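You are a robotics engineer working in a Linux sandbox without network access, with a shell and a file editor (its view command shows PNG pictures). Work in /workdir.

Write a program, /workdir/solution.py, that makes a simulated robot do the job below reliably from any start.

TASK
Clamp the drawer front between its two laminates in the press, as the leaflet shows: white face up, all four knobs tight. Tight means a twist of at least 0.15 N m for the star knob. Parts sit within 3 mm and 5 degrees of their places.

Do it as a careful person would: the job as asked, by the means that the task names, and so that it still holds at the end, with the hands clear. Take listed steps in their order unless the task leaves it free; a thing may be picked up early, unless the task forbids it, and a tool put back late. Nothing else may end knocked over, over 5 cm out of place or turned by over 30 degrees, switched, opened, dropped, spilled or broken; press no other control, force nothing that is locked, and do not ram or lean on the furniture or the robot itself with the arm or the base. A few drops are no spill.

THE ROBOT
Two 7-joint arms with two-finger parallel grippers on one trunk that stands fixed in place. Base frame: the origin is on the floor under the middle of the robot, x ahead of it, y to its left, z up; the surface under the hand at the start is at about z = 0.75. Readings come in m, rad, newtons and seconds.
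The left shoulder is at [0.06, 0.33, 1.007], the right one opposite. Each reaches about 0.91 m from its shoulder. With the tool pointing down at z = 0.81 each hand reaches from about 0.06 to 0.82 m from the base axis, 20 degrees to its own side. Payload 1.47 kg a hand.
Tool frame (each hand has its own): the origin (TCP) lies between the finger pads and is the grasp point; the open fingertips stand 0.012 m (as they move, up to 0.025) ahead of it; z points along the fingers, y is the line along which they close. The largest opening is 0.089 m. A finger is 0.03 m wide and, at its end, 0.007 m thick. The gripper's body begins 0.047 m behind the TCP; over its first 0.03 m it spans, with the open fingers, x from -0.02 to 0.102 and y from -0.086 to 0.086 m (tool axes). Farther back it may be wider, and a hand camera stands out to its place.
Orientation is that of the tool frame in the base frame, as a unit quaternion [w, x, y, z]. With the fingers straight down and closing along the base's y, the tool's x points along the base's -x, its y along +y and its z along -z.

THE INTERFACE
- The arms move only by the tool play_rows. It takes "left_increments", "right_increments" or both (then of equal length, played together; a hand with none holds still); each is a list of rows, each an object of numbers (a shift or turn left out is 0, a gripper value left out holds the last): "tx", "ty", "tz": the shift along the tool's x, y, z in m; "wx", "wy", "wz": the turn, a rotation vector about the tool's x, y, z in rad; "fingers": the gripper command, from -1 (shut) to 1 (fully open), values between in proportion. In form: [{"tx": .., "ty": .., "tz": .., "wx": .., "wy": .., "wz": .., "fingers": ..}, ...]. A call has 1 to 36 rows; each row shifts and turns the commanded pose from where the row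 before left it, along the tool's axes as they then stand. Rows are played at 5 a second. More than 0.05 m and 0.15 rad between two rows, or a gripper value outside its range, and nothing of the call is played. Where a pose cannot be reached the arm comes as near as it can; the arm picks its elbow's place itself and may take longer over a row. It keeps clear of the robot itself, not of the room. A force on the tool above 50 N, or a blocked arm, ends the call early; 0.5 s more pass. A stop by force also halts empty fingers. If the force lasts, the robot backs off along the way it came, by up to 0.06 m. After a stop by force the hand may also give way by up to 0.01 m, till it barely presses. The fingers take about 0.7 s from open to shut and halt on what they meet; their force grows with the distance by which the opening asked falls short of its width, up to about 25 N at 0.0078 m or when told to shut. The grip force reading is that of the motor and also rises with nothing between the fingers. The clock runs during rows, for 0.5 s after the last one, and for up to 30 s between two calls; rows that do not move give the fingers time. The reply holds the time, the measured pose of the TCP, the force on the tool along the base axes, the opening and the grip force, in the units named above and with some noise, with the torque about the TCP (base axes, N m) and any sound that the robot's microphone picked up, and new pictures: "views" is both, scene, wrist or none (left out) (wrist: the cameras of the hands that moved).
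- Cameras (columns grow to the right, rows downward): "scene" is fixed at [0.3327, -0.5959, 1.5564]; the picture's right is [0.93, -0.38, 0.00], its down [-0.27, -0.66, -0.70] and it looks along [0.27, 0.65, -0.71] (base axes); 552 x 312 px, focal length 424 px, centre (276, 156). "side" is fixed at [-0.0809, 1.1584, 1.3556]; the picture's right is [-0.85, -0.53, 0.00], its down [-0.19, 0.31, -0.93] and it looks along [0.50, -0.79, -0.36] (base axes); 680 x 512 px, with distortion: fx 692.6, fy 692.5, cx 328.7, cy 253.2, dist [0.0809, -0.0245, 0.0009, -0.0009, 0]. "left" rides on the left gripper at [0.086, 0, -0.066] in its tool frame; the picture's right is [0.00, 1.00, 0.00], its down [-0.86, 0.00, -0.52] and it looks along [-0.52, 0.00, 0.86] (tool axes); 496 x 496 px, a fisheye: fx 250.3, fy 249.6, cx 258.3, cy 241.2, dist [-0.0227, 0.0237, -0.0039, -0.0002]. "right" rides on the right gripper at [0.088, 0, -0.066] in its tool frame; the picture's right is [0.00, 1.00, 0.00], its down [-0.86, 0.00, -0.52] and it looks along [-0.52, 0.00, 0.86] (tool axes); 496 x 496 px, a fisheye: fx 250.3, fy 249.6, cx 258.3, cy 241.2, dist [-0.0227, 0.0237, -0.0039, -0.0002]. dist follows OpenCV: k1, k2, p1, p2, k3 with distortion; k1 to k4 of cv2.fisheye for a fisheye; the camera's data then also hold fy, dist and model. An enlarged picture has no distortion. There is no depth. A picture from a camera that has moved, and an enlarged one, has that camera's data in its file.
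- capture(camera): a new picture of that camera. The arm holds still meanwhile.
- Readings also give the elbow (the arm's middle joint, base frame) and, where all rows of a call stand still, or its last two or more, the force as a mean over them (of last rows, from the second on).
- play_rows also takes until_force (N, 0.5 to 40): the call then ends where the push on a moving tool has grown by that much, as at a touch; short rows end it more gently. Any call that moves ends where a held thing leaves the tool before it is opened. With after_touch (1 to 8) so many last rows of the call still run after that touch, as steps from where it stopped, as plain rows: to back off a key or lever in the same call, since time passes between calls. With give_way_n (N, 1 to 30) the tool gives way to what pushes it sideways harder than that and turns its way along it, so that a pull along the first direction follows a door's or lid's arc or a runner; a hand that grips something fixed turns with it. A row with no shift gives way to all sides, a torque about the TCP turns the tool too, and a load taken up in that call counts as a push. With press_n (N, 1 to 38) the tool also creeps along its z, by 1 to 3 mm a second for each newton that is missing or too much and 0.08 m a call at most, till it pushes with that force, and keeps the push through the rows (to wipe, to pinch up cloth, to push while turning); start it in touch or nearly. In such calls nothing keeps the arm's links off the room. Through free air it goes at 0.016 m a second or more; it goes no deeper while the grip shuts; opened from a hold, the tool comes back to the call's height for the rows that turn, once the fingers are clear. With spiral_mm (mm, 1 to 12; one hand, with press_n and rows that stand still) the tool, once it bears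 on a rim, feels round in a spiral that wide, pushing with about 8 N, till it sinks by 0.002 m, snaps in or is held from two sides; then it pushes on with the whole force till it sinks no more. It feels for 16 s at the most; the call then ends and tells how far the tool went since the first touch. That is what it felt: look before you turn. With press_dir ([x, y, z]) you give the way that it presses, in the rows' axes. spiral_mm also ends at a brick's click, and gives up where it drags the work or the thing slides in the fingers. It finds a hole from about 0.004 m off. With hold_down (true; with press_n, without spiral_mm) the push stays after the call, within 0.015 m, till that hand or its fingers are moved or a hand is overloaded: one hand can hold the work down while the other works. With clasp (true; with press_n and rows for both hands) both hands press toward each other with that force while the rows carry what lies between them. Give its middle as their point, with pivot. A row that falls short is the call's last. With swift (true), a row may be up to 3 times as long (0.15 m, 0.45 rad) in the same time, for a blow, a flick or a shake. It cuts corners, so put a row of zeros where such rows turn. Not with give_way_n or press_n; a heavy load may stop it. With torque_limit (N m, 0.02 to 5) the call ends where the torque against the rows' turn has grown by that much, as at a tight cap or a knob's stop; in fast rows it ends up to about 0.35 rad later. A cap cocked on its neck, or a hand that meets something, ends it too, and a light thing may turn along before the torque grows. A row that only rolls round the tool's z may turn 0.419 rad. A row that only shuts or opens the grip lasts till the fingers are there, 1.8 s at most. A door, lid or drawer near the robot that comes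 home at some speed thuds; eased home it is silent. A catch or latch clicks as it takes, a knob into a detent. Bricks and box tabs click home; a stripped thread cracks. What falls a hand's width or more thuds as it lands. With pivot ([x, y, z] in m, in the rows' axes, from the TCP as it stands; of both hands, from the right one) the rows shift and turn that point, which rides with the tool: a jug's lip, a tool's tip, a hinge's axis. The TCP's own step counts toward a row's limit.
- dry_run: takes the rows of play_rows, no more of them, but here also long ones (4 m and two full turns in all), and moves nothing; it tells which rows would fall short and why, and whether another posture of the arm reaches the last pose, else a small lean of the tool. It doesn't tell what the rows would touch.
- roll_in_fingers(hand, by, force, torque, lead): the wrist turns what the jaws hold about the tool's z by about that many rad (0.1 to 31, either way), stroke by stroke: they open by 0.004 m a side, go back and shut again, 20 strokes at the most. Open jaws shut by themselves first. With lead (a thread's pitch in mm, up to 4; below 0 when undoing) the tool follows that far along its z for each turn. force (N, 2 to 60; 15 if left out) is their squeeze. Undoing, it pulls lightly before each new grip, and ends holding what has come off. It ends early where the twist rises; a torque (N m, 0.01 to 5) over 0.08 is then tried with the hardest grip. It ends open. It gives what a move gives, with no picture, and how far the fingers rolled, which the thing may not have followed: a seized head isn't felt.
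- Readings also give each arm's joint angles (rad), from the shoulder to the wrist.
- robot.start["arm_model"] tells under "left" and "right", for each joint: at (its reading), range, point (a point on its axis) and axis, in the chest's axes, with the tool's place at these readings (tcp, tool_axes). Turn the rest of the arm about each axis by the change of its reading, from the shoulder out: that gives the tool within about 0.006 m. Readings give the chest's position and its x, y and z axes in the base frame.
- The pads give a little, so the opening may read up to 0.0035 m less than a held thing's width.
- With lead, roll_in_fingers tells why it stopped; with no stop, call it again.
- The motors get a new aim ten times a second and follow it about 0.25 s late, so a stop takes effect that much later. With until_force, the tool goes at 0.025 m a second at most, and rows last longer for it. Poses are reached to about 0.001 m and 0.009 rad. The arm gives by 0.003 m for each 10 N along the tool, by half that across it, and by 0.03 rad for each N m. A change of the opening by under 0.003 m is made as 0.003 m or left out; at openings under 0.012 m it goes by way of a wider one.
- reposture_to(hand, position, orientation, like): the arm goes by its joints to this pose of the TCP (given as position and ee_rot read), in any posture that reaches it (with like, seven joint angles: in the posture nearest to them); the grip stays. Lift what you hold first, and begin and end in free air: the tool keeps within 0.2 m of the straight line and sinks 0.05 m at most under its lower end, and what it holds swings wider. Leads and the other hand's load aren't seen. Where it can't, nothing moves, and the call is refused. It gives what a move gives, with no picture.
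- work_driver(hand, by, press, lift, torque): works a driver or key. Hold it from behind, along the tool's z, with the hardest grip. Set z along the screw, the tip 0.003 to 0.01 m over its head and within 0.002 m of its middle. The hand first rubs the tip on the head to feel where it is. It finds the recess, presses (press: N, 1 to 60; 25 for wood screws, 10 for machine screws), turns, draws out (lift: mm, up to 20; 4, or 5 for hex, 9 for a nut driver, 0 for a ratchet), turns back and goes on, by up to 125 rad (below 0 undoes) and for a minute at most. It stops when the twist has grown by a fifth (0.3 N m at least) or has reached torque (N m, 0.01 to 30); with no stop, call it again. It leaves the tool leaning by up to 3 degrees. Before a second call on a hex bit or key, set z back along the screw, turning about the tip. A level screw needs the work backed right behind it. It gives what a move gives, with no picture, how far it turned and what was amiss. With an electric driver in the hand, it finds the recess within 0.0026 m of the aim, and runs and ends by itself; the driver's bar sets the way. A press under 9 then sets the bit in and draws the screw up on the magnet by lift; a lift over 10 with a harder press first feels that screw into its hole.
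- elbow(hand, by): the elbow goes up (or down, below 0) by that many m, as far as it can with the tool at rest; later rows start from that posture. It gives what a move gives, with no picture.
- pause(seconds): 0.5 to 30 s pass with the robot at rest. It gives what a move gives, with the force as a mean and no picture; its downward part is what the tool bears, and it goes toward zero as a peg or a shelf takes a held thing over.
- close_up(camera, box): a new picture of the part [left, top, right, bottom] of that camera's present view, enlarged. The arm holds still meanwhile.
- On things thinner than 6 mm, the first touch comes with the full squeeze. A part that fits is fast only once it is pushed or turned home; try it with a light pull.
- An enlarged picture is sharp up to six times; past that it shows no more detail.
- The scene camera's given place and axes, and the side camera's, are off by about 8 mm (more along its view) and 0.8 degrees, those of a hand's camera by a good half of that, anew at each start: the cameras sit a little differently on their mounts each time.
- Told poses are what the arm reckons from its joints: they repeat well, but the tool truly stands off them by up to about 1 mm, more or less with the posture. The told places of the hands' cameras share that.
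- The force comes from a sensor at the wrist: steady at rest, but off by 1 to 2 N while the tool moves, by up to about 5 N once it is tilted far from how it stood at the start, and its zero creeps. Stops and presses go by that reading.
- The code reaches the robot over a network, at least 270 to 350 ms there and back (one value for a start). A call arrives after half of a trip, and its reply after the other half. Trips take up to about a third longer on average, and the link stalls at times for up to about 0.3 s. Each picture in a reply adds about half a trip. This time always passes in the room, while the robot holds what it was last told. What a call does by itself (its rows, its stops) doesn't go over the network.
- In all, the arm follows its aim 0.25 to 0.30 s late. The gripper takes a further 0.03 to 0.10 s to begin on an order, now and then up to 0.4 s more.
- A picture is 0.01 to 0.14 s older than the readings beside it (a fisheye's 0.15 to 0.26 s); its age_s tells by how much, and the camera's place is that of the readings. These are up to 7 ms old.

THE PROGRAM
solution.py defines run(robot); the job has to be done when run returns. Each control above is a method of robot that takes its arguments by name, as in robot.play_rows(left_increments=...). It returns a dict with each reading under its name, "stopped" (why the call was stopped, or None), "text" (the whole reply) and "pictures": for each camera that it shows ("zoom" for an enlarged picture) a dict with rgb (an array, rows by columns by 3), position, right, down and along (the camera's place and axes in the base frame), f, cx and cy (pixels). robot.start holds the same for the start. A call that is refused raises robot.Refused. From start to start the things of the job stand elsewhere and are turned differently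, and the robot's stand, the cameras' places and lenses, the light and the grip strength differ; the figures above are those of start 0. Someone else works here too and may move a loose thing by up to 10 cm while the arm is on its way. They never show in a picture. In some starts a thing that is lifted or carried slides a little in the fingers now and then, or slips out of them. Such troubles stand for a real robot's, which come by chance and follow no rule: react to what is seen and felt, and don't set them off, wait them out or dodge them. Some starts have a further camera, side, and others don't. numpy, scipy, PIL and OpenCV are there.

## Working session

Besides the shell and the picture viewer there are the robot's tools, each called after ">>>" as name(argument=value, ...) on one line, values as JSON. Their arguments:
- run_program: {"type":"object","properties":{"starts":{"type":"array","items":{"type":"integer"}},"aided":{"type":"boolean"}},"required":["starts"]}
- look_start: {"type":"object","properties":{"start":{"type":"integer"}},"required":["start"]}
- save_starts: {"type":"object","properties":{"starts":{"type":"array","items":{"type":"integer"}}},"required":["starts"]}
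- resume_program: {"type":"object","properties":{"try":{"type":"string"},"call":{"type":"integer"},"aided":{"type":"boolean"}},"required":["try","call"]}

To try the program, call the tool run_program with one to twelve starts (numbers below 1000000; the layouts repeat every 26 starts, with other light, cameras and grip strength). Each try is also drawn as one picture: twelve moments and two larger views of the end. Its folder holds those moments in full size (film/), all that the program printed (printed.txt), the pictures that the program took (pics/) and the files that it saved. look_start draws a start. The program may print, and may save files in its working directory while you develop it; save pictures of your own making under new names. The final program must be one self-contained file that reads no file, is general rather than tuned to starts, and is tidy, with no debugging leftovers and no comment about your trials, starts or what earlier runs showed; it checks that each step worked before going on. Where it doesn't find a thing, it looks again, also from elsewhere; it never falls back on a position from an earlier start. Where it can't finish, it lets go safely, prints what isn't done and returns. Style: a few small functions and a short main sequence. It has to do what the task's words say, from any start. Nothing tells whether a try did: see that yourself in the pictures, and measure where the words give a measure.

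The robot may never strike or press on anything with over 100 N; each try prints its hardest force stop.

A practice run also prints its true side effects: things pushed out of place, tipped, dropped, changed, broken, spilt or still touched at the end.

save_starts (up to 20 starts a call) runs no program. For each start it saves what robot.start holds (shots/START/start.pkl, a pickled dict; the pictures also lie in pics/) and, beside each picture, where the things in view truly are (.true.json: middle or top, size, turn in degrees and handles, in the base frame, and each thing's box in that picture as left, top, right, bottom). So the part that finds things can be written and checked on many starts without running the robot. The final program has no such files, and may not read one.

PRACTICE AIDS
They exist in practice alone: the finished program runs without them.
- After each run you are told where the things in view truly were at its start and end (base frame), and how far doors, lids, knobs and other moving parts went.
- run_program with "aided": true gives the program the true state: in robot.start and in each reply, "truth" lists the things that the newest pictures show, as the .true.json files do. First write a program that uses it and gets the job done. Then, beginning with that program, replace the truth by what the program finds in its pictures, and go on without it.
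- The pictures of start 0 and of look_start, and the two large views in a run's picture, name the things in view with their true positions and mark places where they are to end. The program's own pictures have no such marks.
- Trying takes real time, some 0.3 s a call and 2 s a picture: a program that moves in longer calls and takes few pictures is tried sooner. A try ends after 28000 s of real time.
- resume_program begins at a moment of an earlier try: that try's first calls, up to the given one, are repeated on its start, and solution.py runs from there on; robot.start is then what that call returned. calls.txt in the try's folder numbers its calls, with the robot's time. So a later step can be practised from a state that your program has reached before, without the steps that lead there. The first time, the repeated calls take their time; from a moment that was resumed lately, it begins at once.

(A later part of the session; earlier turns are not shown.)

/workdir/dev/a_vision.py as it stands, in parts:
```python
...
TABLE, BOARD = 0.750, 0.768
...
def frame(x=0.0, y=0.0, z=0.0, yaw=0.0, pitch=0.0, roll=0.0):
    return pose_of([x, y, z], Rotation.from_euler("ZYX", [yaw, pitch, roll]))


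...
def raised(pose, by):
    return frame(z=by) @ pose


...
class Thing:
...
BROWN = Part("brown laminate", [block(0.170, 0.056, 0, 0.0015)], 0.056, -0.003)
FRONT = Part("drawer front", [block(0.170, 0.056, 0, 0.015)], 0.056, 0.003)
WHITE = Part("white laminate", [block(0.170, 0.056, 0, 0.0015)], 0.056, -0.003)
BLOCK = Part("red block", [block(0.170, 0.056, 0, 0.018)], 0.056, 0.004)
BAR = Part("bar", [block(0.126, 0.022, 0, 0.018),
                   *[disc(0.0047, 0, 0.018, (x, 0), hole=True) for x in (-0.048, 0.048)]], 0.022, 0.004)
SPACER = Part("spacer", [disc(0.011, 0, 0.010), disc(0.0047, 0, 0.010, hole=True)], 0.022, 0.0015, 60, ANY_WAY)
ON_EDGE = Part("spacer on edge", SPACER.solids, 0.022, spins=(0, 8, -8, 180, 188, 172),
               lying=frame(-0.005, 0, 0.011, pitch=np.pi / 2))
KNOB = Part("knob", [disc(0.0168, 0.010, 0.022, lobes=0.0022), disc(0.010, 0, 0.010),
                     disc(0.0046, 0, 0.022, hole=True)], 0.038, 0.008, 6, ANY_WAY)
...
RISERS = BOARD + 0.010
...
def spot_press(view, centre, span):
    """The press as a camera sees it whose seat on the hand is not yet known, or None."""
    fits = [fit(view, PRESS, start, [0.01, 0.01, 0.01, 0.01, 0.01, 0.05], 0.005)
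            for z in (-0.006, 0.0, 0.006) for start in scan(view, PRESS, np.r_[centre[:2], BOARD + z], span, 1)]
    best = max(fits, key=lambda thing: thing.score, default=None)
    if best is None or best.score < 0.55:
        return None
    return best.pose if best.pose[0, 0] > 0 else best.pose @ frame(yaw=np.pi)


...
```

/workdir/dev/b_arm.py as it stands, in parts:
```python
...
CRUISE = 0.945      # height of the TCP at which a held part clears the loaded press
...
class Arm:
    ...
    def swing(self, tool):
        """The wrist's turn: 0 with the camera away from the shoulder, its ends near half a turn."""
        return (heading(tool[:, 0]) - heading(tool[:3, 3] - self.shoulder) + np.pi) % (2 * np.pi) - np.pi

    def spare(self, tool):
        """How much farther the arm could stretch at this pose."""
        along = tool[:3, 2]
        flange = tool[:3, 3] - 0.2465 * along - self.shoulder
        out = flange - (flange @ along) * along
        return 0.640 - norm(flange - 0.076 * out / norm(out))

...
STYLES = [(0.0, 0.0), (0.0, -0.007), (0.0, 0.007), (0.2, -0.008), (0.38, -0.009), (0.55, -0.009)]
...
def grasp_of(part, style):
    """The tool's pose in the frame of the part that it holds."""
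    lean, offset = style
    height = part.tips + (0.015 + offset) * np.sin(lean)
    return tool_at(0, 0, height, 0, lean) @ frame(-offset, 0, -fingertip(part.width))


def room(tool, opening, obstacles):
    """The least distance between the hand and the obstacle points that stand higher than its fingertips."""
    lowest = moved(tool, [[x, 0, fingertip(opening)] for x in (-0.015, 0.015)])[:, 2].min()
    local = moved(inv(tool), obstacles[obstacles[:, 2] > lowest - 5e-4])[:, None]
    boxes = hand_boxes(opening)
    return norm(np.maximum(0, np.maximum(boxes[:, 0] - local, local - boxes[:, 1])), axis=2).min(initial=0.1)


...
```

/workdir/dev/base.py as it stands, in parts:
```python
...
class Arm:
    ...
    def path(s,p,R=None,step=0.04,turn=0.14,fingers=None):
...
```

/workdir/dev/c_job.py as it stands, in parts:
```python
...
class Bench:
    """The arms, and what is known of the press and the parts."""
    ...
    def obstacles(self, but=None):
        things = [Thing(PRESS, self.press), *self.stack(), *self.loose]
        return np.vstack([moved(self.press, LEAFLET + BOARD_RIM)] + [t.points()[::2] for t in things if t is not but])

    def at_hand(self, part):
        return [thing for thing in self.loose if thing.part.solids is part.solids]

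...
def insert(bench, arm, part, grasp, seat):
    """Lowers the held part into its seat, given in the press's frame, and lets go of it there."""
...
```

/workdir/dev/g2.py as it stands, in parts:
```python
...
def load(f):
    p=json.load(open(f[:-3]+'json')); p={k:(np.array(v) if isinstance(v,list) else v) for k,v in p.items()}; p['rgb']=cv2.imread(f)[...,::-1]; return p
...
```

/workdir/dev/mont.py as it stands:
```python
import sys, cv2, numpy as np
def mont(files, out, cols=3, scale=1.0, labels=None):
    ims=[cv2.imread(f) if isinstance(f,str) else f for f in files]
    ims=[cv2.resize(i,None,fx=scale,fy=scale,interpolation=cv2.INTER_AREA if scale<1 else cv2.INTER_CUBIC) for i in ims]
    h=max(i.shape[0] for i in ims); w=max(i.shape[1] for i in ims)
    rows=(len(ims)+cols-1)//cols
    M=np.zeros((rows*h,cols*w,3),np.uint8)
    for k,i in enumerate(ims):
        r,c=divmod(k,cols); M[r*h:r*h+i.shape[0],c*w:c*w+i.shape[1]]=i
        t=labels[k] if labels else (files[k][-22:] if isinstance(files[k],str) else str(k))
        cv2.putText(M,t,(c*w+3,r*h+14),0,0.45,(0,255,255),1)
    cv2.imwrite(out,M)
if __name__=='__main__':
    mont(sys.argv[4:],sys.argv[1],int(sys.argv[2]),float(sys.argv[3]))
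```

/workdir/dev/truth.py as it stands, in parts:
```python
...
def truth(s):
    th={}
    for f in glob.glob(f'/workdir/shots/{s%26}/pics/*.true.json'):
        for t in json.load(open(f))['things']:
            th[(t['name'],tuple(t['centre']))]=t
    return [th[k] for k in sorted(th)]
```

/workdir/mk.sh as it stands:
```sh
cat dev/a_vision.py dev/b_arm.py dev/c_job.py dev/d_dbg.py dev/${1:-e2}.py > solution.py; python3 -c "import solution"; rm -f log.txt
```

```bash
cd /workdir && cat dev/c_job.py dev/d_dbg.py dev/e2.py dev/vt.py
```

```text
# ---------------------------------------------------------------- finding things

class Bench:
    """The arms, and what is known of the press and the parts."""

    def __init__(self, robot):
        self.arms = [Arm(robot, "left"), Arm(robot, "right")]
        self.press = None
        self.loose, self.doubted = [], []
        self.fitted = []    # their poses are in the press's frame

    def use(self, arm):
        for other in self.arms:
            if other is not arm:
                other.park()
        return arm

    def nearest_arm(self, point):
        return self.use(min(self.arms, key=lambda arm: norm((point - arm.shoulder)[:2]) + 0.03 * arm.parked))

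    def stack(self):
        return [Thing(thing.part, self.press @ thing.pose) for thing in self.fitted]

    def obstacles(self, but=None):
        things = [Thing(PRESS, self.press), *self.stack(), *self.loose]
        return np.vstack([moved(self.press, LEAFLET + BOARD_RIM)] + [t.points()[::2] for t in things if t is not but])

    def at_hand(self, part):
        return [thing for thing in self.loose if thing.part.solids is part.solids]

    def missing(self, part):
        return sum(kind.solids is part.solids for kind, _ in STEPS[len(self.fitted):]) - len(self.at_hand(part))

    def may_lie(self, thing):
        """Whether there is something to lie on at the thing's place and height."""
        x, y, _ = moved(inv(self.press), thing.pose[:3, 3])
        on_board, in_press = -0.12 < x < 0.37 and abs(y) < 0.37, abs(x) < 0.07 and abs(y) < 0.105
        return on_board == (thing.pose[2, 3] > TABLE + 0.005) and not in_press


def find_press(bench):
    for x, y in product((0.60, 0.48, 0.72), (0.12, 0.30, -0.06, -0.24, 0.48, -0.42)):
        point = np.array([x, y, BOARD])
        arm = bench.nearest_arm(point)
        arm.overlook(point, 0.33)
        bench.press = spot_press(arm.look_round(point, 0.23), point, 0.14)
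        if bench.press is not None:
            return
    raise Unfinished("the press wasn't found")


def calibrate_arm(bench, arm):
    """Finds how the hand's camera sits, by looking at the press from several places and turns of the hand."""
    sightings = []
    for swing, y in ((2.1, 0), (1.1, 0), (0, 0.06), (0, -0.06), (-1.1, 0), (-2.1, 0), (-1.6, 0), (-0.5, 0), (0.5, 0), (1.6, 0)):
        bench.use(arm).overlook(moved(bench.press, [0, y, 0]), 0.26, swing)
        view = arm.look(moved(bench.press, PRESS.points), 0.02)
        seen = spot_press(view, bench.press[:3, 3], 0.04)
        if seen is not None:
            sightings.append((view, seen))
        if len(sightings) == 6:
            break
    if len(sightings) < 3:
        raise Unfinished(f"the {arm.side} camera doesn't make out the press")
    arm.mount, bench.press, _ = calibrate(sightings)


def review(bench, point, slant=None):
    """Looks at the area round a point, from above or on a slant from that side, and notes what lies there."""
    arm = bench.nearest_arm(point)
    parts = [part for part in LEVELS if bench.missing(part) + len(bench.at_hand(part))]
    if slant is None:
        arm.overlook(point, 0.27)
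        span, parts = 0.16, [part for part in parts if part is not ON_EDGE]
    else:
        arm.overlook(point, 0.26, slant * arm.sign, 0.17)
        span = 0.11
    view = arm.look_round(point, span)
    found = [thing for part in parts for z in LEVELS[part]
             for thing in detect(view, part, np.r_[point[:2], z], span, 6) if bench.may_lie(thing)
             and (thing.score > 0.7 or not any(d.part is part and apart(d.pose, thing.pose) < 0.005 for d in bench.doubted))]
    known, bench.loose = sorted(bench.loose + found, key=lambda thing: -thing.score), []
    for thing in known:
        if not any(thing.covers(other) or other.covers(thing) for other in bench.loose):
            bench.loose.append(thing)


def tiles(bench):
    return [moved(bench.press, [x, y, 0]) for k, y in enumerate((0.28, 0.12, -0.06, -0.22, -0.37))
            for x in (-0.11, 0.01, 0.13)[::(-1) ** k]]


def hunt(bench, part, near):
    """Looks from ever farther places and other sides until all things of a part are found."""
    places = sorted(tiles(bench), key=lambda point: norm(point - near))
    looks = [(near, None)] + [(point, slant) for point in places for slant in (None, 1.7, 2.7, -2.2)]
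    for point, slant in looks:
        if bench.missing(part) <= 0:
            return
        review(bench, point, slant)


# ---------------------------------------------------------------- moving things

def free_spot(bench, part):
    """A place on the table in front of the board where one hand can leave a part for the other."""
    spots = [bench.press @ frame(-0.175, y, TABLE - BOARD, np.pi / 2) for y in (-0.05, 0.03, 0.11, -0.13)]
    others = np.vstack([[9, 9, 0]] + [thing.points() for thing in bench.loose])
    return max(spots, key=lambda spot: min(norm((others - spot[:3, 3])[:, :2], axis=1).min(), part.radius + 0.06))


def choose(bench, part, seat):
    """The arm, thing and grasp to go on with, and whether that grasp also serves for fitting the thing."""
    plans, obstacles = [], bench.obstacles()
    for arm, style in product(bench.arms, STYLES + EDGE_STYLES):
        fitting = best_spin(arm, Thing(part, bench.press @ seat), grasp_of(part, style), obstacles)[0]
        for thing in bench.at_hand(part):
            if (thing.part is ON_EDGE) != (style in EDGE_STYLES):
                continue
            grasp = grasp_of(thing.part, style)
            taking, turn = best_spin(arm, thing, grasp, bench.obstacles(but=thing))
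            direct = fitting > 0 and thing.part is part
            if taking > 0:
                plans.append((taking + direct * (fitting + 5) - 15 * abs(style[1]) - 90 * max(0, style[1] - 0.01) * 10,
                              arm, thing, turn @ grasp, direct))
    if not plans:
        bench.loose = [thing for thing in bench.loose if thing not in bench.at_hand(part)]
        raise Setback(f"no {part.name} can be taken")
    return max(plans, key=lambda plan: plan[0])[1:]


def look_again(bench, arm, thing):
    """Renews a thing's pose from just above it."""
    found = detect(arm.look(thing.points(), 0.025), thing.part, thing.pose[:3, 3], 0.02)
    if not found:
        bench.loose.remove(thing)
        bench.doubted.append(thing)
        raise Setback(f"the {thing.part.name} isn't where it was seen")
    period = 2 * np.pi / thing.part.ways
    turn = heading((inv(thing.pose) @ found[0].pose)[:, 0])
    thing.pose = found[0].pose @ frame(yaw=-period * round(turn / period))


def holds(arm, part):
    return abs(arm.opening - part.width) < 0.0045


def pick(bench, arm, thing, grasp):
    part = thing.part
    bench.use(arm).travel(raised(thing.pose @ grasp, 0.055), part.width + GAP)
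    look_again(bench, arm, thing)
    tool = thing.pose @ grasp
    if merit(arm, tool, part.width + GAP, bench.obstacles(but=thing)) < 0:
        raise Setback(f"the {part.name} needs another grasp")
    arm.settle(raised(tool, 0.035))
    bench.loose.remove(thing)
    if arm.lower(tool) > 0.002:
        raise Setback(f"the fingers met something on their way to the {part.name}")
    arm.jaws(part.width - 0.009)
    if not holds(arm, part):
        raise Setback(f"the fingers didn't get the {part.name}")
    arm.move(raised(arm.tool, 0.02))


def let_go(arm, part):
    arm.jaws(part.width + 0.011)
    arm.move(raised(arm.tool, 0.055))


def in_hand(arm, part, grasp):
    """The grasp as it really is."""
    expected = Thing(part, arm.tool @ inv(grasp))
    view = arm.look(expected.points(), 0.012)
    held = fit(view, part, expected.pose, [0.004, 0.004, 0.001, 0.02, 0.02, 0.05], 0.003)
    if held.score < 0.5 or not holds(arm, part):
        raise Setback(f"the {part.name} isn't in the hand as it was taken")
    return inv(held.pose) @ arm.tool


def set_down(bench, arm, part, grasp, spot):
    """Leaves the held part at a spot. A spacer that stood on edge is tipped, so that it falls flat."""
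    if part is ON_EDGE:
        tool = tool_at(*spot[:3, 3], heading(spot[:3, 3] - arm.shoulder), 0.8 if inv(grasp)[0, 3] < 0 else -0.55)
        tool = raised(tool, spot[2, 3] - moved(tool @ inv(grasp), part.points)[:, 2].min())
        thing = Thing(SPACER, frame(*(tool @ inv(grasp))[:2, 3], spot[2, 3]))
    else:
        thing = Thing(part, spot @ best_spin(arm, Thing(part, spot), grasp, bench.obstacles())[1])
        tool = thing.pose @ grasp
    arm.travel(raised(tool, 0.025))
    arm.lower(raised(tool, -0.003), 3)
    let_go(arm, part)
    bench.loose.append(thing)


def sight_press(bench, arm, held=()):
    """Renews the press's pose as this hand sees it from where it is."""
    view = arm.look(moved(bench.press, PRESS.points), 0.005)
    seen = fit(view, LOADED_PRESS, bench.press, [0.002, 0.002, 0.0005, 0.002, 0.002, 0.01], 0.003, [*held, *bench.stack()])
    if seen.score > 0.45:
        bench.press = seen.pose


def insert(bench, arm, part, grasp, seat):
    """Lowers the held part into its seat, given in the press's frame, and lets go of it there."""
    seat = seat @ best_spin(arm, Thing(part, bench.press @ seat), grasp, bench.obstacles())[1]
    arm.travel(raised(bench.press @ seat @ grasp, STUD_TOP + 0.016 - seat[2, 3]))
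    grasp = in_hand(arm, part, grasp)
    sight_press(bench, arm, [Thing(part, arm.tool @ inv(grasp))])
    goal = bench.press @ seat @ grasp
    entry = (GUIDE_TOP if part in COLOURS else STUD_TOP) - seat[2, 3]
    arm.move(raised(goal, entry + 0.012))
    arm.settle(raised(goal, entry + 0.004))
    for _ in range(5):
        short = arm.lower(raised(goal, -0.002)) - 0.002
        if short > entry - 0.003 and part not in COLOURS:
            arm.feel_in()
            short = arm.tool[2, 3] - goal[2, 3]
        if not holds(arm, part):
            raise Setback(f"the {part.name} left the fingers")
        if short < 0.0015 + max(0.0, -part.tips):
            let_go(arm, part)
            return seat
        goal[:2, 3] = arm.tool[:2, 3]
    raise Setback(f"the {part.name} doesn't go down to its seat")


def confirm(bench, arm, part, seat):
    """Checks by eye that a part lies in its seat, and notes it as fitted."""
    meant = Thing(part, bench.press @ seat)
    view = arm.look(meant.points(), 0.012)
    seen = fit(view, part, meant.pose, [0.002, 0.002, 0.001, 0.01, 0.01, 0.1], 0.002, [Thing(PRESS, bench.press)])
    if seen.score < 0.5 or norm((seen.pose - meant.pose)[:3, 3]) > 0.003 or not colour_fits(view, seen):
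        raise Setback(f"the {part.name} isn't seen in its seat")
    bench.fitted.append(Thing(part, seat))


def install(bench, part, seat):
    near = np.mean([thing.pose[:3, 3] for thing in bench.at_hand(part)] or [bench.press[:3, 3]], axis=0)
    for _ in range(10):
        try:
            hunt(bench, part, near)
            arm, thing, grasp, direct = choose(bench, part, seat)
            near = thing.pose[:3, 3]
            pick(bench, arm, thing, grasp)
            if direct:
                confirm(bench, arm, part, insert(bench, arm, part, grasp, seat))
                return
            set_down(bench, arm, thing.part, grasp, free_spot(bench, part))
        except Setback as setback:
            print(f"Trying again: {setback}.")
            raise Unfinished(str(setback))
    raise Unfinished(f"the {part.name} couldn't be fitted")


# ---- DEBUG
import pickle as _pk, time as _time
np.set_printoptions(precision=4,suppress=True,linewidth=200)
_n=[0]
def ps(T): return '(%.4f %.4f %.4f y%.1f p%.1f r%.1f)'%(*T[:3,3],*Rotation.from_matrix(T[:3,:3]).as_euler('ZYX',degrees=True))
_look=Arm.look
def _look2(self,points,margin):
    v=_look(self,points,margin); _n[0]+=1; v.n=_n[0]
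    import sys
    f=sys._getframe(1); f=f.f_back if f.f_code.co_name=='look_round' else f
    _pk.dump(dict(rgb=cv2.imencode('.png',(v.image**2).round().astype(np.uint8))[1],told=v.told,mount=self.mount,tool=v.tool,opening=v.opening,focal=v.focal,centre=v.centre,side=self.side,by=f.f_code.co_name,points=np.mean(points,0),t=self.reply['t']),open('v%03d.pkl'%v.n,'wb'))
    return v
Arm.look=_look2
_cal=calibrate
def calibrate(s):
    r=_cal(s); print('cal',len(s),untwist(r[0])*1000,ps(r[1]),'%.2f'%r[2]); return r
def wrap(owner,name,after):
    f=getattr(owner,name) if owner else globals()[name]
    def g(*a,**k):
        r=f(*a,**k); after(r,*a,**k); return r
    setattr(owner,name,g) if owner else globals().__setitem__(name,g)
_LOG=open('log.txt','w')
def log(*a): print(*a,file=_LOG,flush=True)
def mm(T): return str((untwist(T)*[1e3,1e3,1e3,57.3,57.3,57.3]).round(1))
import sys as _sys
def caller(n=3): return _sys._getframe(n).f_code.co_name
def _a(r,view,part,start,*a,**k):
    if caller() not in('detect','spot_press','<listcomp>'): log('   fit',caller(),'v%d'%view.n,part.name,'%.2f'%r.score,mm(inv(start)@r.pose),ps(r.pose))
wrap(None,'fit',_a)
def _a(r,view,part,centre,*a,**k):
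    if r or caller()=='look_again': log('   det',caller(),'v%d'%view.n,part.name,['%.2f'%t.score+ps(t.pose)[:28] for t in r])
wrap(None,'detect',_a)
wrap(None,'choose',lambda r,b,part,seat:log('PLAN t%.0f'%r[0].reply['t'],part.name,seat[:3,3],r[0].side,r[1].part.name,ps(r[1].pose),'tool',ps(r[1].pose@r[2]),'direct',r[3]))
wrap(Arm,'lower',lambda r,s,g,*a:log('   lower',caller(),'left %.1f'%(r*1e3),'xy',((s.tool-g)[:2,3]*1e3).round(1),s.reply[s.side+'_force'],s.opening,(s.reply['stopped'] or '')[:60]))
wrap(Arm,'settle',lambda r,s,g:log('   settle',mm(inv(g)@s.tool),'swing %.2f spare %.3f'%(s.swing(g),s.spare(g)),s.reply[s.side+'_joint angles']))
wrap(Arm,'feel_in',lambda r,s:log('   SPIRAL',s.reply['stopped'],[l for l in s.reply['text'].split('\n') if 'since' in l]))
def _a(r,s,reply):
    ex={k:v for k,v in reply.items() if not any(k.endswith(e) for e in ('position','ee_rot','force','torque','width','angles','elbow','axes')) and k not in('t','text','pictures','truth','stopped','arm_model')}
    if ex or (reply['stopped'] and 'touch' not in reply['stopped'] and 'grown' not in reply['stopped']): log('   !! t%.0f'%reply['t'],s.side,ps(s.tool),s.opening,str(ex)[:300],reply['stopped'])
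wrap(Arm,'note',_a)
def run(robot):
    t0=_time.time()
    bench=Bench(robot)
    for arm in bench.arms: arm.unfold()
    find_press(bench)
    for arm in bench.arms[::-1]: calibrate_arm(bench,arm)
    for p in tiles(bench): review(bench,p)
    for t in sorted(bench.loose,key=lambda t:t.part.name): log('KNOWN',t.part.name,ps(t.pose),'%.2f'%t.score)
    try:
        for part,seat in STEPS: install(bench,part,seat)
    except Unfinished as e: print('UNFINISHED',e,len(bench.fitted))
    print('real %.0f'%(_time.time()-t0))
import sys,pickle,time; sys.path.insert(0,'dev')
from a_vision import *
from mont import mont
np.set_printoptions(precision=4,suppress=True,linewidth=200)
def draw(view,things,scale=1.3,label='',others=()):
    im=cv2.resize((view.image**2).clip(0,255).astype(np.uint8)[...,::-1],None,fx=scale,fy=scale,interpolation=cv2.INTER_CUBIC).copy()
    for t in things:
        P,_=t.part.edges(moved(inv(t.pose),view.eye)); P=moved(t.pose,P); s=view.shows(P,[o for o in others if o is not t])
        for u,k in zip(view.pixels(P),s):
            cv2.circle(im,tuple(np.round(((u+.5)*scale-.5)*4).clip(-9999,9999).astype(int).tolist()),4,(0,0,255) if k else (255,128,0),-1,cv2.LINE_AA,2)
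    if label: cv2.putText(im,label,(3,int(496*scale)-6),0,0.5,(0,255,255),1)
    return im
M0=twist(np.array([-0.0021,0.0037,0.0092,0.0048,0.0031,-0.0033]))
def lview(l,m=M0): return View(l['pic'],m,pose_of(l['p'],Rotation.from_matrix(l['R'])),l['w'])
def ps(T): return '%.4f %.4f %.4f yaw %.1f p %.1f r %.1f'%(*T[:3,3],*Rotation.from_matrix(T[:3,:3]).as_euler('ZYX',degrees=True))
import glob
from truth import truth
def pview(f):
    d=pickle.load(open(f,'rb')); v=View.__new__(View)
    v.told,v.tool,v.opening,v.focal,v.centre=d['told'],d['tool'],d['opening'],d['focal'],d['centre']
    v.camera=v.told@d['mount']; v.eye=v.camera[:3,3]; v.image=np.sqrt(cv2.imdecode(d['rgb'],1).astype(np.float32)); v.blurred={}; v.d=d
    return v
def views(run,by=None): return [v for v in map(pview,sorted(glob.glob(f'runs/{run}/v*.pkl'))) if by is None or v.d['by']==by]
NAMES={'brown backing laminate':BROWN,'plywood drawer front':FRONT,'white face laminate':WHITE,'red pressing block':BLOCK,'clamping bar':BAR,'steel spacer':SPACER,'star knob':KNOB}
def true_things(s):
    out=[]
    for t in truth(s):
        if t['name'] in NAMES:
            p=NAMES[t['name']]; yaw=np.radians(t['yaw'])
            if p is SPACER and 60<t['tilt']<120: p=ON_EDGE; yaw+=np.pi/2
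            if p is KNOB: yaw=yaw
            z=t['centre'][2]-p.height/2; z=min([TABLE,BOARD,RISERS],key=lambda l:abs(l-z))
            out.append(Thing(p,frame(*t['centre'][:2],z,yaw)))
    return out
```

```bash
cd /workdir && sed -i 's/best.score < 0.55/best.score < 0.5/' dev/a_vision.py && sh mk.sh e2 && ls runs
```

```text
003_start0
004_start0
005_start13
005_start17
005_start21
005_start6
005_start8
006_start0
007_start0
008_start0
009_start0
010_start17
010_start8
011_start27
011_start32
011_start38
011_start39
011_start40
011_start47
011_start48
011_start50
```

>>> run_program(starts=[0,6,8,13,38,50])

```text
start 0: the program ran to its end; ended at 181 s after 61 calls; force stops 0; side effects: none; picture: runs/012_start0/film.png
truly, at the start (base frame, m): brown backing laminate middle [0.605, 0.275, 0.779], turned 0.0 degrees; plywood drawer front middle [0.605, 0.361, 0.785], turned 0.0 degrees; white face laminate middle [0.605, 0.447, 0.779], turned 0.0 degrees; red pressing block middle [0.605, -0.045, 0.787], turned 0.0 degrees; clamping bar middle [0.63, -0.114, 0.777], turned -177.0 degrees; clamping bar middle [0.741, -0.228, 0.777], turned -92.0 degrees; steel spacer middle [0.484, -0.178, 0.773], turned -32.0 degrees; steel spacer middle [0.605, -0.169, 0.773], turned -76.0 degrees; steel spacer middle [0.57, -0.231, 0.773], turned -142.0 degrees; steel spacer middle [0.701, -0.17, 0.773], turned 70.0 degrees; star knob middle [0.725, 0.22, 0.779], turned -90.0 degrees; star knob middle [0.725, 0.15, 0.779], turned -90.0 degrees; star knob middle [0.725, 0.08, 0.779], turned -90.0 degrees; star knob middle [0.725, 0.01, 0.779], turned -90.0 degrees; laminate chip middle [0.39, -0.165, 0.751], turned -30.0 degrees; laminate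 press middle [0.595, 0.115, 0.823], turned -90.0 degrees
truly, at the end (base frame, m): brown backing laminate middle [0.605, 0.275, 0.779], turned 0.0 degrees; plywood drawer front middle [0.605, 0.361, 0.785], turned 0.0 degrees; white face laminate middle [0.605, 0.447, 0.779], turned 0.0 degrees; red pressing block middle [0.605, -0.045, 0.787], turned 0.0 degrees; clamping bar middle [0.63, -0.114, 0.777], turned -177.0 degrees; clamping bar middle [0.741, -0.228, 0.777], turned -92.0 degrees; steel spacer middle [0.484, -0.178, 0.773], turned -32.0 degrees; steel spacer middle [0.605, -0.169, 0.773], turned -76.0 degrees; steel spacer middle [0.57, -0.231, 0.773], turned -142.0 degrees; steel spacer middle [0.701, -0.17, 0.773], turned 70.0 degrees; star knob middle [0.725, 0.22, 0.779], turned -90.0 degrees; star knob middle [0.725, 0.15, 0.779], turned -90.0 degrees; star knob middle [0.725, 0.08, 0.779], turned -90.0 degrees; star knob middle [0.725, 0.01, 0.779], turned -90.0 degrees; used sanding disc middle [0.535, 0.605, 0.851], turned -90.0 degrees; grinder pad middle [0.535, 0.605, 0.844], turned to 0.0 degrees (shut 0.0, open 360.0)
truly, parts that move: grinder pad turns from 0 (shut) to 360 (open) degrees: 0 at the start, 0 to 0 on the way, 0 at the end
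cal 6 [-2.6001  6.8988 -7.579  -1.6745 -0.6463  4.0116] (0.5962 0.1136 0.7680 y-0.2 p0.0 r0.0) 0.23
cal 6 [-1.9563  3.2847  8.8206  2.6784  2.4832 -3.2277] (0.5964 0.1149 0.7680 y0.1 p0.0 r0.0) 0.21
Trying again: no brown laminate can be taken.
UNFINISHED no brown laminate can be taken 0
real 253

start 6: the program ran to its end; ended at 181 s after 61 calls; force stops 0; side effects: none; picture: runs/012_start6/film.png
truly, at the start (base frame, m): brown backing laminate middle [0.605, 0.275, 0.779], turned 0.0 degrees; plywood drawer front middle [0.605, 0.361, 0.785], turned 0.0 degrees; white face laminate middle [0.605, 0.447, 0.779], turned 0.0 degrees; red pressing block middle [0.605, -0.045, 0.787], turned 0.0 degrees; clamping bar middle [0.605, -0.117, 0.777], turned 0.0 degrees; clamping bar middle [0.605, -0.171, 0.777], turned 0.0 degrees; steel spacer middle [0.54, -0.27, 0.755], turned -36.0 degrees; steel spacer middle [0.739, -0.273, 0.76], turned -9.0 degrees; steel spacer middle [0.68, -0.23, 0.773], turned 111.0 degrees; steel spacer middle [0.788, -0.225, 0.773], turned -13.0 degrees; star knob middle [0.725, 0.22, 0.779], turned -90.0 degrees; star knob middle [0.725, 0.15, 0.779], turned -90.0 degrees; star knob middle [0.725, 0.08, 0.779], turned -90.0 degrees; star knob middle [0.714, 0.023, 0.779], turned 2.0 degrees; laminate chip middle [0.39, -0.165, 0.751], turned -30.0 degrees; laminate press middle [0.595, 0.115, 0.823], turned -90.0 degrees
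truly, at the end (base frame, m): brown backing laminate middle [0.605, 0.275, 0.779], turned 0.0 degrees; plywood drawer front middle [0.605, 0.361, 0.785], turned 0.0 degrees; white face laminate middle [0.605, 0.447, 0.779], turned 0.0 degrees; red pressing block middle [0.605, -0.045, 0.787], turned 0.0 degrees; clamping bar middle [0.605, -0.117, 0.777], turned 0.0 degrees; clamping bar middle [0.605, -0.171, 0.777], turned 0.0 degrees; steel spacer middle [0.54, -0.27, 0.755], turned -36.0 degrees; steel spacer middle [0.739, -0.273, 0.76], turned -9.0 degrees; steel spacer middle [0.68, -0.23, 0.773], turned 111.0 degrees; steel spacer middle [0.788, -0.225, 0.773], turned -13.0 degrees; star knob middle [0.725, 0.22, 0.779], turned -90.0 degrees; star knob middle [0.725, 0.15, 0.779], turned -90.0 degrees; star knob middle [0.725, 0.08, 0.779], turned -90.0 degrees; star knob middle [0.714, 0.023, 0.779], turned 2.0 degrees; used sanding disc middle [0.535, 0.605, 0.851], turned -90.0 degrees; grinder pad middle [0.535, 0.605, 0.844], turned to 0.0 degrees (shut 0.0, open 360.0)
truly, parts that move: grinder pad turns from 0 (shut) to 360 (open) degrees: 0 at the start, 0 to 0 on the way, 0 at the end
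cal 6 [-0.9363  4.6147 -4.5782  1.1924  0.8648 -2.2573] (0.5950 0.1150 0.7680 y0.1 p0.0 r0.0) 0.21
cal 6 [ 3.175   1.3858 -3.7991 -3.8119  3.6702 -5.6768] (0.5949 0.1150 0.7680 y0.1 p0.0 r0.0) 0.22
Trying again: no brown laminate can be taken.
UNFINISHED no brown laminate can be taken 0
real 255

start 8: the program ran to its end; ended at 184 s after 61 calls; force stops 0; side effects: none; picture: runs/012_start8/film.png
truly, at the start (base frame, m): brown backing laminate middle [0.605, 0.275, 0.779], turned 0.0 degrees; plywood drawer front middle [0.605, 0.361, 0.785], turned 0.0 degrees; white face laminate middle [0.605, 0.447, 0.779], turned 0.0 degrees; red pressing block middle [0.605, -0.045, 0.787], turned 0.0 degrees; clamping bar middle [0.605, -0.117, 0.777], turned 0.0 degrees; clamping bar middle [0.605, -0.171, 0.777], turned 0.0 degrees; steel spacer middle [0.572, -0.276, 0.76], turned 178.0 degrees; steel spacer middle [0.715, -0.217, 0.773], turned 28.0 degrees; steel spacer middle [0.715, -0.156, 0.773], turned 123.0 degrees; steel spacer middle [0.654, -0.274, 0.76], turned -11.0 degrees; star knob middle [0.725, 0.22, 0.779], turned -90.0 degrees; star knob middle [0.725, 0.15, 0.779], turned -90.0 degrees; star knob middle [0.725, 0.08, 0.779], turned -90.0 degrees; star knob middle [0.725, 0.01, 0.779], turned -90.0 degrees; laminate press middle [0.595, 0.115, 0.823], turned -90.0 degrees; laminate chip middle [0.39, -0.165, 0.751], turned -30.0 degrees
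truly, at the end (base frame, m): brown backing laminate middle [0.605, 0.275, 0.779], turned 0.0 degrees; plywood drawer front middle [0.605, 0.361, 0.785], turned 0.0 degrees; white face laminate middle [0.605, 0.447, 0.779], turned 0.0 degrees; red pressing block middle [0.605, -0.045, 0.787], turned 0.0 degrees; clamping bar middle [0.605, -0.117, 0.777], turned 0.0 degrees; clamping bar middle [0.605, -0.171, 0.777], turned 0.0 degrees; steel spacer middle [0.572, -0.276, 0.76], turned 178.0 degrees; steel spacer middle [0.715, -0.217, 0.773], turned 28.0 degrees; steel spacer middle [0.715, -0.156, 0.773], turned 123.0 degrees; steel spacer middle [0.654, -0.274, 0.76], turned -11.0 degrees; star knob middle [0.725, 0.22, 0.779], turned -90.0 degrees; star knob middle [0.725, 0.15, 0.779], turned -90.0 degrees; star knob middle [0.725, 0.08, 0.779], turned -90.0 degrees; star knob middle [0.725, 0.01, 0.779], turned -90.0 degrees; used sanding disc middle [0.535, 0.605, 0.851], turned -90.0 degrees; grinder pad middle [0.535, 0.605, 0.844], turned to 0.0 degrees (shut 0.0, open 360.0)
truly, parts that move: grinder pad turns from 0 (shut) to 360 (open) degrees: 0 at the start, 0 to 0 on the way, 0 at the end
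cal 6 [ 3.4739  3.3153 -0.9686 -2.881  -1.3509  5.9451] (0.5957 0.1149 0.7680 y-0.2 p0.0 r0.0) 0.20
cal 6 [ 1.31    2.1443 -2.7618  0.3063  3.8739 -1.6197] (0.5953 0.1161 0.7680 y0.0 p0.0 r0.0) 0.29
Trying again: no brown laminate can be taken.
UNFINISHED no brown laminate can be taken 0
real 261

start 13: the program ran to its end; ended at 185 s after 61 calls; force stops 0; side effects: none; picture: runs/012_start13/film.png
truly, at the start (base frame, m): brown backing laminate middle [0.605, 0.275, 0.779], turned 0.0 degrees; plywood drawer front middle [0.605, 0.361, 0.785], turned 0.0 degrees; white face laminate middle [0.605, 0.447, 0.779], turned 0.0 degrees; red pressing block middle [0.605, -0.045, 0.787], turned 0.0 degrees; clamping bar middle [0.605, -0.117, 0.777], turned 0.0 degrees; clamping bar middle [0.605, -0.171, 0.777], turned 0.0 degrees; steel spacer middle [0.434, -0.267, 0.755], turned 7.0 degrees; steel spacer middle [0.736, -0.245, 0.773], turned 30.0 degrees; steel spacer middle [0.749, -0.178, 0.773], turned -64.0 degrees; steel spacer middle [0.676, -0.286, 0.755], turned -20.0 degrees; star knob middle [0.725, 0.22, 0.779], turned -90.0 degrees; star knob middle [0.725, 0.15, 0.779], turned -90.0 degrees; star knob middle [0.725, 0.08, 0.779], turned -90.0 degrees; star knob middle [0.725, 0.01, 0.779], turned -90.0 degrees; laminate press middle [0.595, 0.115, 0.823], turned -90.0 degrees; laminate chip middle [0.39, -0.165, 0.751], turned -30.0 degrees
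truly, at the end (base frame, m): brown backing laminate middle [0.605, 0.275, 0.779], turned 0.0 degrees; plywood drawer front middle [0.605, 0.361, 0.785], turned 0.0 degrees; white face laminate middle [0.605, 0.447, 0.779], turned 0.0 degrees; red pressing block middle [0.605, -0.045, 0.787], turned 0.0 degrees; clamping bar middle [0.605, -0.117, 0.777], turned 0.0 degrees; clamping bar middle [0.605, -0.171, 0.777], turned 0.0 degrees; steel spacer middle [0.434, -0.267, 0.755], turned 7.0 degrees; steel spacer middle [0.736, -0.245, 0.773], turned 30.0 degrees; steel spacer middle [0.749, -0.178, 0.773], turned -64.0 degrees; steel spacer middle [0.676, -0.286, 0.755], turned -20.0 degrees; star knob middle [0.725, 0.22, 0.779], turned -90.0 degrees; star knob middle [0.725, 0.15, 0.779], turned -90.0 degrees; star knob middle [0.725, 0.08, 0.779], turned -90.0 degrees; star knob middle [0.725, 0.01, 0.779], turned -90.0 degrees; used sanding disc middle [0.535, 0.605, 0.851], turned -90.0 degrees; grinder pad middle [0.535, 0.605, 0.844], turned to 0.0 degrees (shut 0.0, open 360.0)
truly, parts that move: grinder pad turns from 0 (shut) to 360 (open) degrees: 0 at the start, 0 to 0 on the way, 0 at the end
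cal 6 [ 3.0679  1.0291  2.534   3.4119 -1.1391 -4.1532] (0.5951 0.1155 0.7680 y0.0 p0.0 r0.0) 0.21
cal 6 [-0.7701 -0.6318 -1.0585  0.8136  3.5793 -0.7586] (0.5948 0.1152 0.7680 y-0.1 p0.0 r0.0) 0.18
Trying again: no brown laminate can be taken.
UNFINISHED no brown laminate can be taken 0
real 253

start 38: the program ran to its end; ended at 180 s after 61 calls; force stops 0; side effects: none; picture: runs/012_start38/film.png
truly, at the start (base frame, m): brown backing laminate middle [0.605, 0.375, 0.779], turned 0.0 degrees; plywood drawer front middle [0.605, 0.461, 0.785], turned 0.0 degrees; white face laminate middle [0.605, 0.547, 0.779], turned 0.0 degrees; red pressing block middle [0.605, 0.055, 0.787], turned 0.0 degrees; clamping bar middle [0.605, -0.017, 0.777], turned 0.0 degrees; clamping bar middle [0.661, -0.088, 0.777], turned 6.0 degrees; steel spacer middle [0.516, -0.08, 0.773], turned 95.0 degrees; steel spacer middle [0.752, -0.068, 0.773], turned -151.0 degrees; steel spacer middle [0.621, -0.19, 0.755], turned -36.0 degrees; steel spacer middle [0.797, -0.078, 0.773], turned -44.0 degrees; star knob middle [0.725, 0.32, 0.779], turned -90.0 degrees; star knob middle [0.725, 0.25, 0.779], turned -90.0 degrees; star knob middle [0.725, 0.18, 0.779], turned -90.0 degrees; star knob middle [0.725, 0.11, 0.779], turned -90.0 degrees; laminate press middle [0.595, 0.215, 0.823], turned -90.0 degrees; laminate chip middle [0.39, -0.065, 0.751], turned -30.0 degrees
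truly, at the end (base frame, m): brown backing laminate middle [0.605, 0.375, 0.779], turned 0.0 degrees; plywood drawer front middle [0.605, 0.461, 0.785], turned 0.0 degrees; white face laminate middle [0.605, 0.547, 0.779], turned 0.0 degrees; red pressing block middle [0.605, 0.055, 0.787], turned 0.0 degrees; clamping bar middle [0.605, -0.017, 0.777], turned 0.0 degrees; clamping bar middle [0.661, -0.088, 0.777], turned 6.0 degrees; steel spacer middle [0.516, -0.08, 0.773], turned 95.0 degrees; steel spacer middle [0.752, -0.068, 0.773], turned -151.0 degrees; steel spacer middle [0.621, -0.19, 0.755], turned -36.0 degrees; steel spacer middle [0.797, -0.078, 0.773], turned -44.0 degrees; star knob middle [0.725, 0.32, 0.779], turned -90.0 degrees; star knob middle [0.725, 0.25, 0.779], turned -90.0 degrees; star knob middle [0.725, 0.18, 0.779], turned -90.0 degrees; star knob middle [0.725, 0.11, 0.779], turned -90.0 degrees; used sanding disc middle [0.535, 0.705, 0.851], turned -90.0 degrees; grinder pad middle [0.535, 0.705, 0.844], turned to 0.0 degrees (shut 0.0, open 360.0)
truly, parts that move: grinder pad turns from 0 (shut) to 360 (open) degrees: 0 at the start, 0 to 0 on the way, 0 at the end
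cal 6 [-6.1818  0.0294 -2.9625  2.9368  1.8797  1.2781] (0.5951 0.2151 0.7680 y0.0 p0.0 r0.0) 0.21
cal 6 [ 4.0765  1.5715  5.3827 -5.4169 -2.1395 -2.1282] (0.5946 0.2152 0.7680 y0.0 p0.0 r0.0) 0.21
Trying again: no brown laminate can be taken.
UNFINISHED no brown laminate can be taken 0
real 247

start 50: the program ran to its end; ended at 185 s after 61 calls; force stops 0; side effects: none; picture: runs/012_start50/film.png
truly, at the start (base frame, m): brown backing laminate middle [0.605, 0.375, 0.779], turned 0.0 degrees; plywood drawer front middle [0.605, 0.461, 0.785], turned 0.0 degrees; white face laminate middle [0.605, 0.547, 0.779], turned 0.0 degrees; red pressing block middle [0.605, 0.055, 0.787], turned 0.0 degrees; clamping bar middle [0.605, -0.017, 0.777], turned 0.0 degrees; clamping bar middle [0.8, -0.058, 0.777], turned 4.0 degrees; steel spacer middle [0.502, -0.181, 0.755], turned 39.0 degrees; steel spacer middle [0.75, -0.156, 0.773], turned -55.0 degrees; steel spacer middle [0.708, -0.103, 0.773], turned -135.0 degrees; steel spacer middle [0.758, -0.109, 0.773], turned 152.0 degrees; star knob middle [0.725, 0.32, 0.779], turned -90.0 degrees; star knob middle [0.725, 0.25, 0.779], turned -90.0 degrees; star knob middle [0.725, 0.18, 0.779], turned -90.0 degrees; star knob middle [0.725, 0.11, 0.779], turned -90.0 degrees; laminate press middle [0.595, 0.215, 0.823], turned -90.0 degrees; laminate chip middle [0.39, -0.065, 0.751], turned -30.0 degrees
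truly, at the end (base frame, m): brown backing laminate middle [0.605, 0.375, 0.779], turned 0.0 degrees; plywood drawer front middle [0.605, 0.461, 0.785], turned 0.0 degrees; white face laminate middle [0.605, 0.547, 0.779], turned 0.0 degrees; red pressing block middle [0.605, 0.055, 0.787], turned 0.0 degrees; clamping bar middle [0.605, -0.017, 0.777], turned 0.0 degrees; clamping bar middle [0.8, -0.058, 0.777], turned 4.0 degrees; steel spacer middle [0.502, -0.181, 0.755], turned 39.0 degrees; steel spacer middle [0.75, -0.156, 0.773], turned -55.0 degrees; steel spacer middle [0.708, -0.103, 0.773], turned -135.0 degrees; steel spacer middle [0.758, -0.109, 0.773], turned 152.0 degrees; star knob middle [0.725, 0.32, 0.779], turned -90.0 degrees; star knob middle [0.725, 0.25, 0.779], turned -90.0 degrees; star knob middle [0.725, 0.18, 0.779], turned -90.0 degrees; star knob middle [0.725, 0.11, 0.779], turned -90.0 degrees; used sanding disc middle [0.535, 0.705, 0.851], turned -90.0 degrees; grinder pad middle [0.535, 0.705, 0.844], turned to 0.0 degrees (shut 0.0, open 360.0)
truly, parts that move: grinder pad turns from 0 (shut) to 360 (open) degrees: 0 at the start, 0 to 0 on the way, 0 at the end
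cal 6 [-0.9861 -4.2825 -3.5937  1.6102  6.1594  5.1931] (0.5951 0.2137 0.7680 y-0.1 p0.0 r0.0) 0.26
cal 6 [ 1.3989  1.6736 -1.8382 -1.3967 -2.663  -1.7823] (0.5951 0.2144 0.7680 y-0.2 p0.0 r0.0) 0.16
Trying again: no brown laminate can be taken.
UNFINISHED no brown laminate can be taken 0
real 266
```

```bash
cd /workdir && grep -h KNOWN runs/012_start0/log.txt; for s in 6 8 13 38 50; do echo $s; grep KNOWN runs/012_start$s/log.txt | awk '{print $2,$3}' | sort | uniq -c | awk '{print $2}' | sort | uniq -c | tr '\n' ' '; done; tail -5 runs/012_start0/log.txt
```

```text
KNOWN bar (0.6305 -0.1152 0.7680 y2.9 p0.0 r0.0) 0.88
KNOWN bar (0.7409 -0.2292 0.7680 y88.2 p0.0 r0.0) 0.86
KNOWN brown laminate (0.6065 0.2761 0.7780 y0.1 p0.0 r0.0) 0.79
KNOWN drawer front (0.6062 0.3615 0.7780 y0.1 p0.0 r0.0) 0.88
KNOWN knob (0.7262 0.0098 0.7680 y30.6 p0.0 r0.0) 0.76
KNOWN knob (0.7265 0.2204 0.7680 y29.8 p0.0 r0.0) 0.72
KNOWN knob (0.7264 0.0800 0.7680 y29.6 p0.0 r0.0) 0.70
KNOWN knob (0.7265 0.1502 0.7680 y30.3 p0.0 r0.0) 0.65
KNOWN red block (0.6057 -0.0459 0.7780 y-0.2 p0.0 r0.0) 0.85
KNOWN spacer (0.5691 -0.2315 0.7680 y0.5 p0.0 r0.0) 0.92
KNOWN spacer (0.7017 -0.1713 0.7680 y-0.4 p0.0 r0.0) 0.87
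KNOWN spacer (0.6055 -0.1702 0.7680 y0.2 p0.0 r0.0) 0.85
KNOWN spacer (0.4838 -0.1788 0.7680 y-0.9 p0.0 r0.0) 0.81
KNOWN white laminate (0.6060 0.4475 0.7780 y0.2 p0.0 r0.0) 0.88
6
      2 bar       1 brown       1 drawer       4 knob       1 red       3 spacer       1 white 8
      2 bar       1 brown       1 drawer       4 knob       1 red       2 spacer       1 white 13
      2 bar       1 brown       1 drawer       3 knob       1 red       4 spacer       1 white 38
      2 bar       1 brown       1 drawer       2 knob       1 red       4 spacer       1 white 50
      2 bar       1 brown       1 drawer       4 knob       1 red       4 spacer       1 white KNOWN spacer (0.5691 -0.2315 0.7680 y0.5 p0.0 r0.0) 0.92
KNOWN spacer (0.7017 -0.1713 0.7680 y-0.4 p0.0 r0.0) 0.87
KNOWN spacer (0.6055 -0.1702 0.7680 y0.2 p0.0 r0.0) 0.85
KNOWN spacer (0.4838 -0.1788 0.7680 y-0.9 p0.0 r0.0) 0.81
KNOWN white laminate (0.6060 0.4475 0.7780 y0.2 p0.0 r0.0) 0.88
```

```bash
cd /workdir && cat dev/truth.py && ls shots | head -40 && cat > dev/p1.py <<'E'
import sys,pickle; sys.path.insert(0,'dev'); sys.path.insert(0,'.')
src=''.join(open(f'dev/{n}.py').read() for n in('a_vision','b_arm','c_job'))
exec(src)
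from truth import truth
np.set_printoptions(precision=4,suppress=True,linewidth=200)
def ps(T): return '(%.4f %.4f %.4f y%.1f p%.1f r%.1f)'%(*T[:3,3],*Rotation.from_matrix(T[:3,:3]).as_euler('ZYX',degrees=True))
NAMES={'brown backing laminate':BROWN,'plywood drawer front':FRONT,'white face laminate':WHITE,'red pressing block':BLOCK,'clamping bar':BAR,'steel spacer':SPACER,'star knob':KNOB}
def mkbench(s):
    class R: pass
    r=R(); r.start=pickle.load(open(f'shots/{s}/start.pkl','rb'))
    b=Bench(r)
    for t in truth(s):
        if t['name'] in NAMES:
            p=NAMES[t['name']]; yaw=np.radians(t['yaw'])
            if p is SPACER and 60<t['tilt']<120: p=ON_EDGE; yaw+=np.pi/2
            z=t['centre'][2]-p.height/2; z=min([TABLE,BOARD,RISERS],key=lambda l:abs(l-z))
            b.loose.append(Thing(p,frame(*t['centre'][:2],z,yaw)))
        if t['name']=='laminate press': b.press=frame(*t['centre'][:2],BOARD)
    return b
if __name__=='__main__':
    b=mkbench(0); t=b.at_hand(BROWN)[0]; arm=b.arms[0]
    for st in STYLES:
        for sp in (0,180):
            tool=t.pose@frame(yaw=np.radians(sp))@grasp_of(BROWN,st)
            print(st,sp,ps(tool),'spare %.3f %.3f swing %.2f room %.4f'%(arm.spare(tool),arm.spare(raised(tool,CRUISE-tool[2,3])),arm.swing(tool),room(tool,0.069,b.obstacles(but=t))))
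E
python3 dev/p1.py
```

```text
import json,glob
def truth(s):
    th={}
    for f in glob.glob(f'/workdir/shots/{s%26}/pics/*.true.json'):
        for t in json.load(open(f))['things']:
            th[(t['name'],tuple(t['centre']))]=t
    return [th[k] for k in sorted(th)]
0
1
10
11
12
13
14
15
16
17
18
19
2
20
21
22
23
24
25
3
4
5
6
7
8
9
(0.0, 0.0) 0 (0.6050 0.2750 0.7968 y0.0 p0.0 r180.0) spare 0.167 0.133 swing 0.10 room 0.0000
(0.0, 0.0) 180 (0.6050 0.2750 0.7968 y180.0 p0.0 r180.0) spare 0.167 0.133 swing -3.04 room 0.0000
(0.0, -0.007) 0 (0.6120 0.2750 0.7968 y0.0 p0.0 r180.0) spare 0.160 0.127 swing 0.10 room 0.0000
(0.0, -0.007) 180 (0.5980 0.2750 0.7968 y180.0 p0.0 r180.0) spare 0.174 0.140 swing -3.04 room 0.0000
(0.0, 0.007) 0 (0.5980 0.2750 0.7968 y0.0 p0.0 r180.0) spare 0.174 0.140 swing 0.10 room 0.0000
(0.0, 0.007) 180 (0.6120 0.2750 0.7968 y180.0 p0.0 r180.0) spare 0.160 0.127 swing -3.04 room 0.0000
(0.2, -0.008) 0 (0.6085 0.2750 0.7993 y0.0 p-11.5 r180.0) spare 0.211 0.181 swing 0.10 room 0.0000
(0.2, -0.008) 180 (0.6015 0.2750 0.7993 y180.0 p-11.5 r180.0) spare 0.119 0.086 swing -3.04 room 0.0000
(0.38, -0.009) 0 (0.6053 0.2750 0.8008 y0.0 p-21.8 r180.0) spare 0.253 0.229 swing 0.10 room 0.0000
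(0.38, -0.009) 180 (0.6047 0.2750 0.8008 y180.0 p-21.8 r180.0) spare 0.070 0.039 swing -3.04 room 0.0000
(0.55, -0.009) 0 (0.6013 0.2750 0.8014 y0.0 p-31.5 r180.0) spare 0.287 0.272 swing 0.10 room 0.0000
(0.55, -0.009) 180 (0.6087 0.2750 0.8014 y180.0 p-31.5 r180.0) spare 0.023 -0.003 swing -3.04 room 0.0000
```

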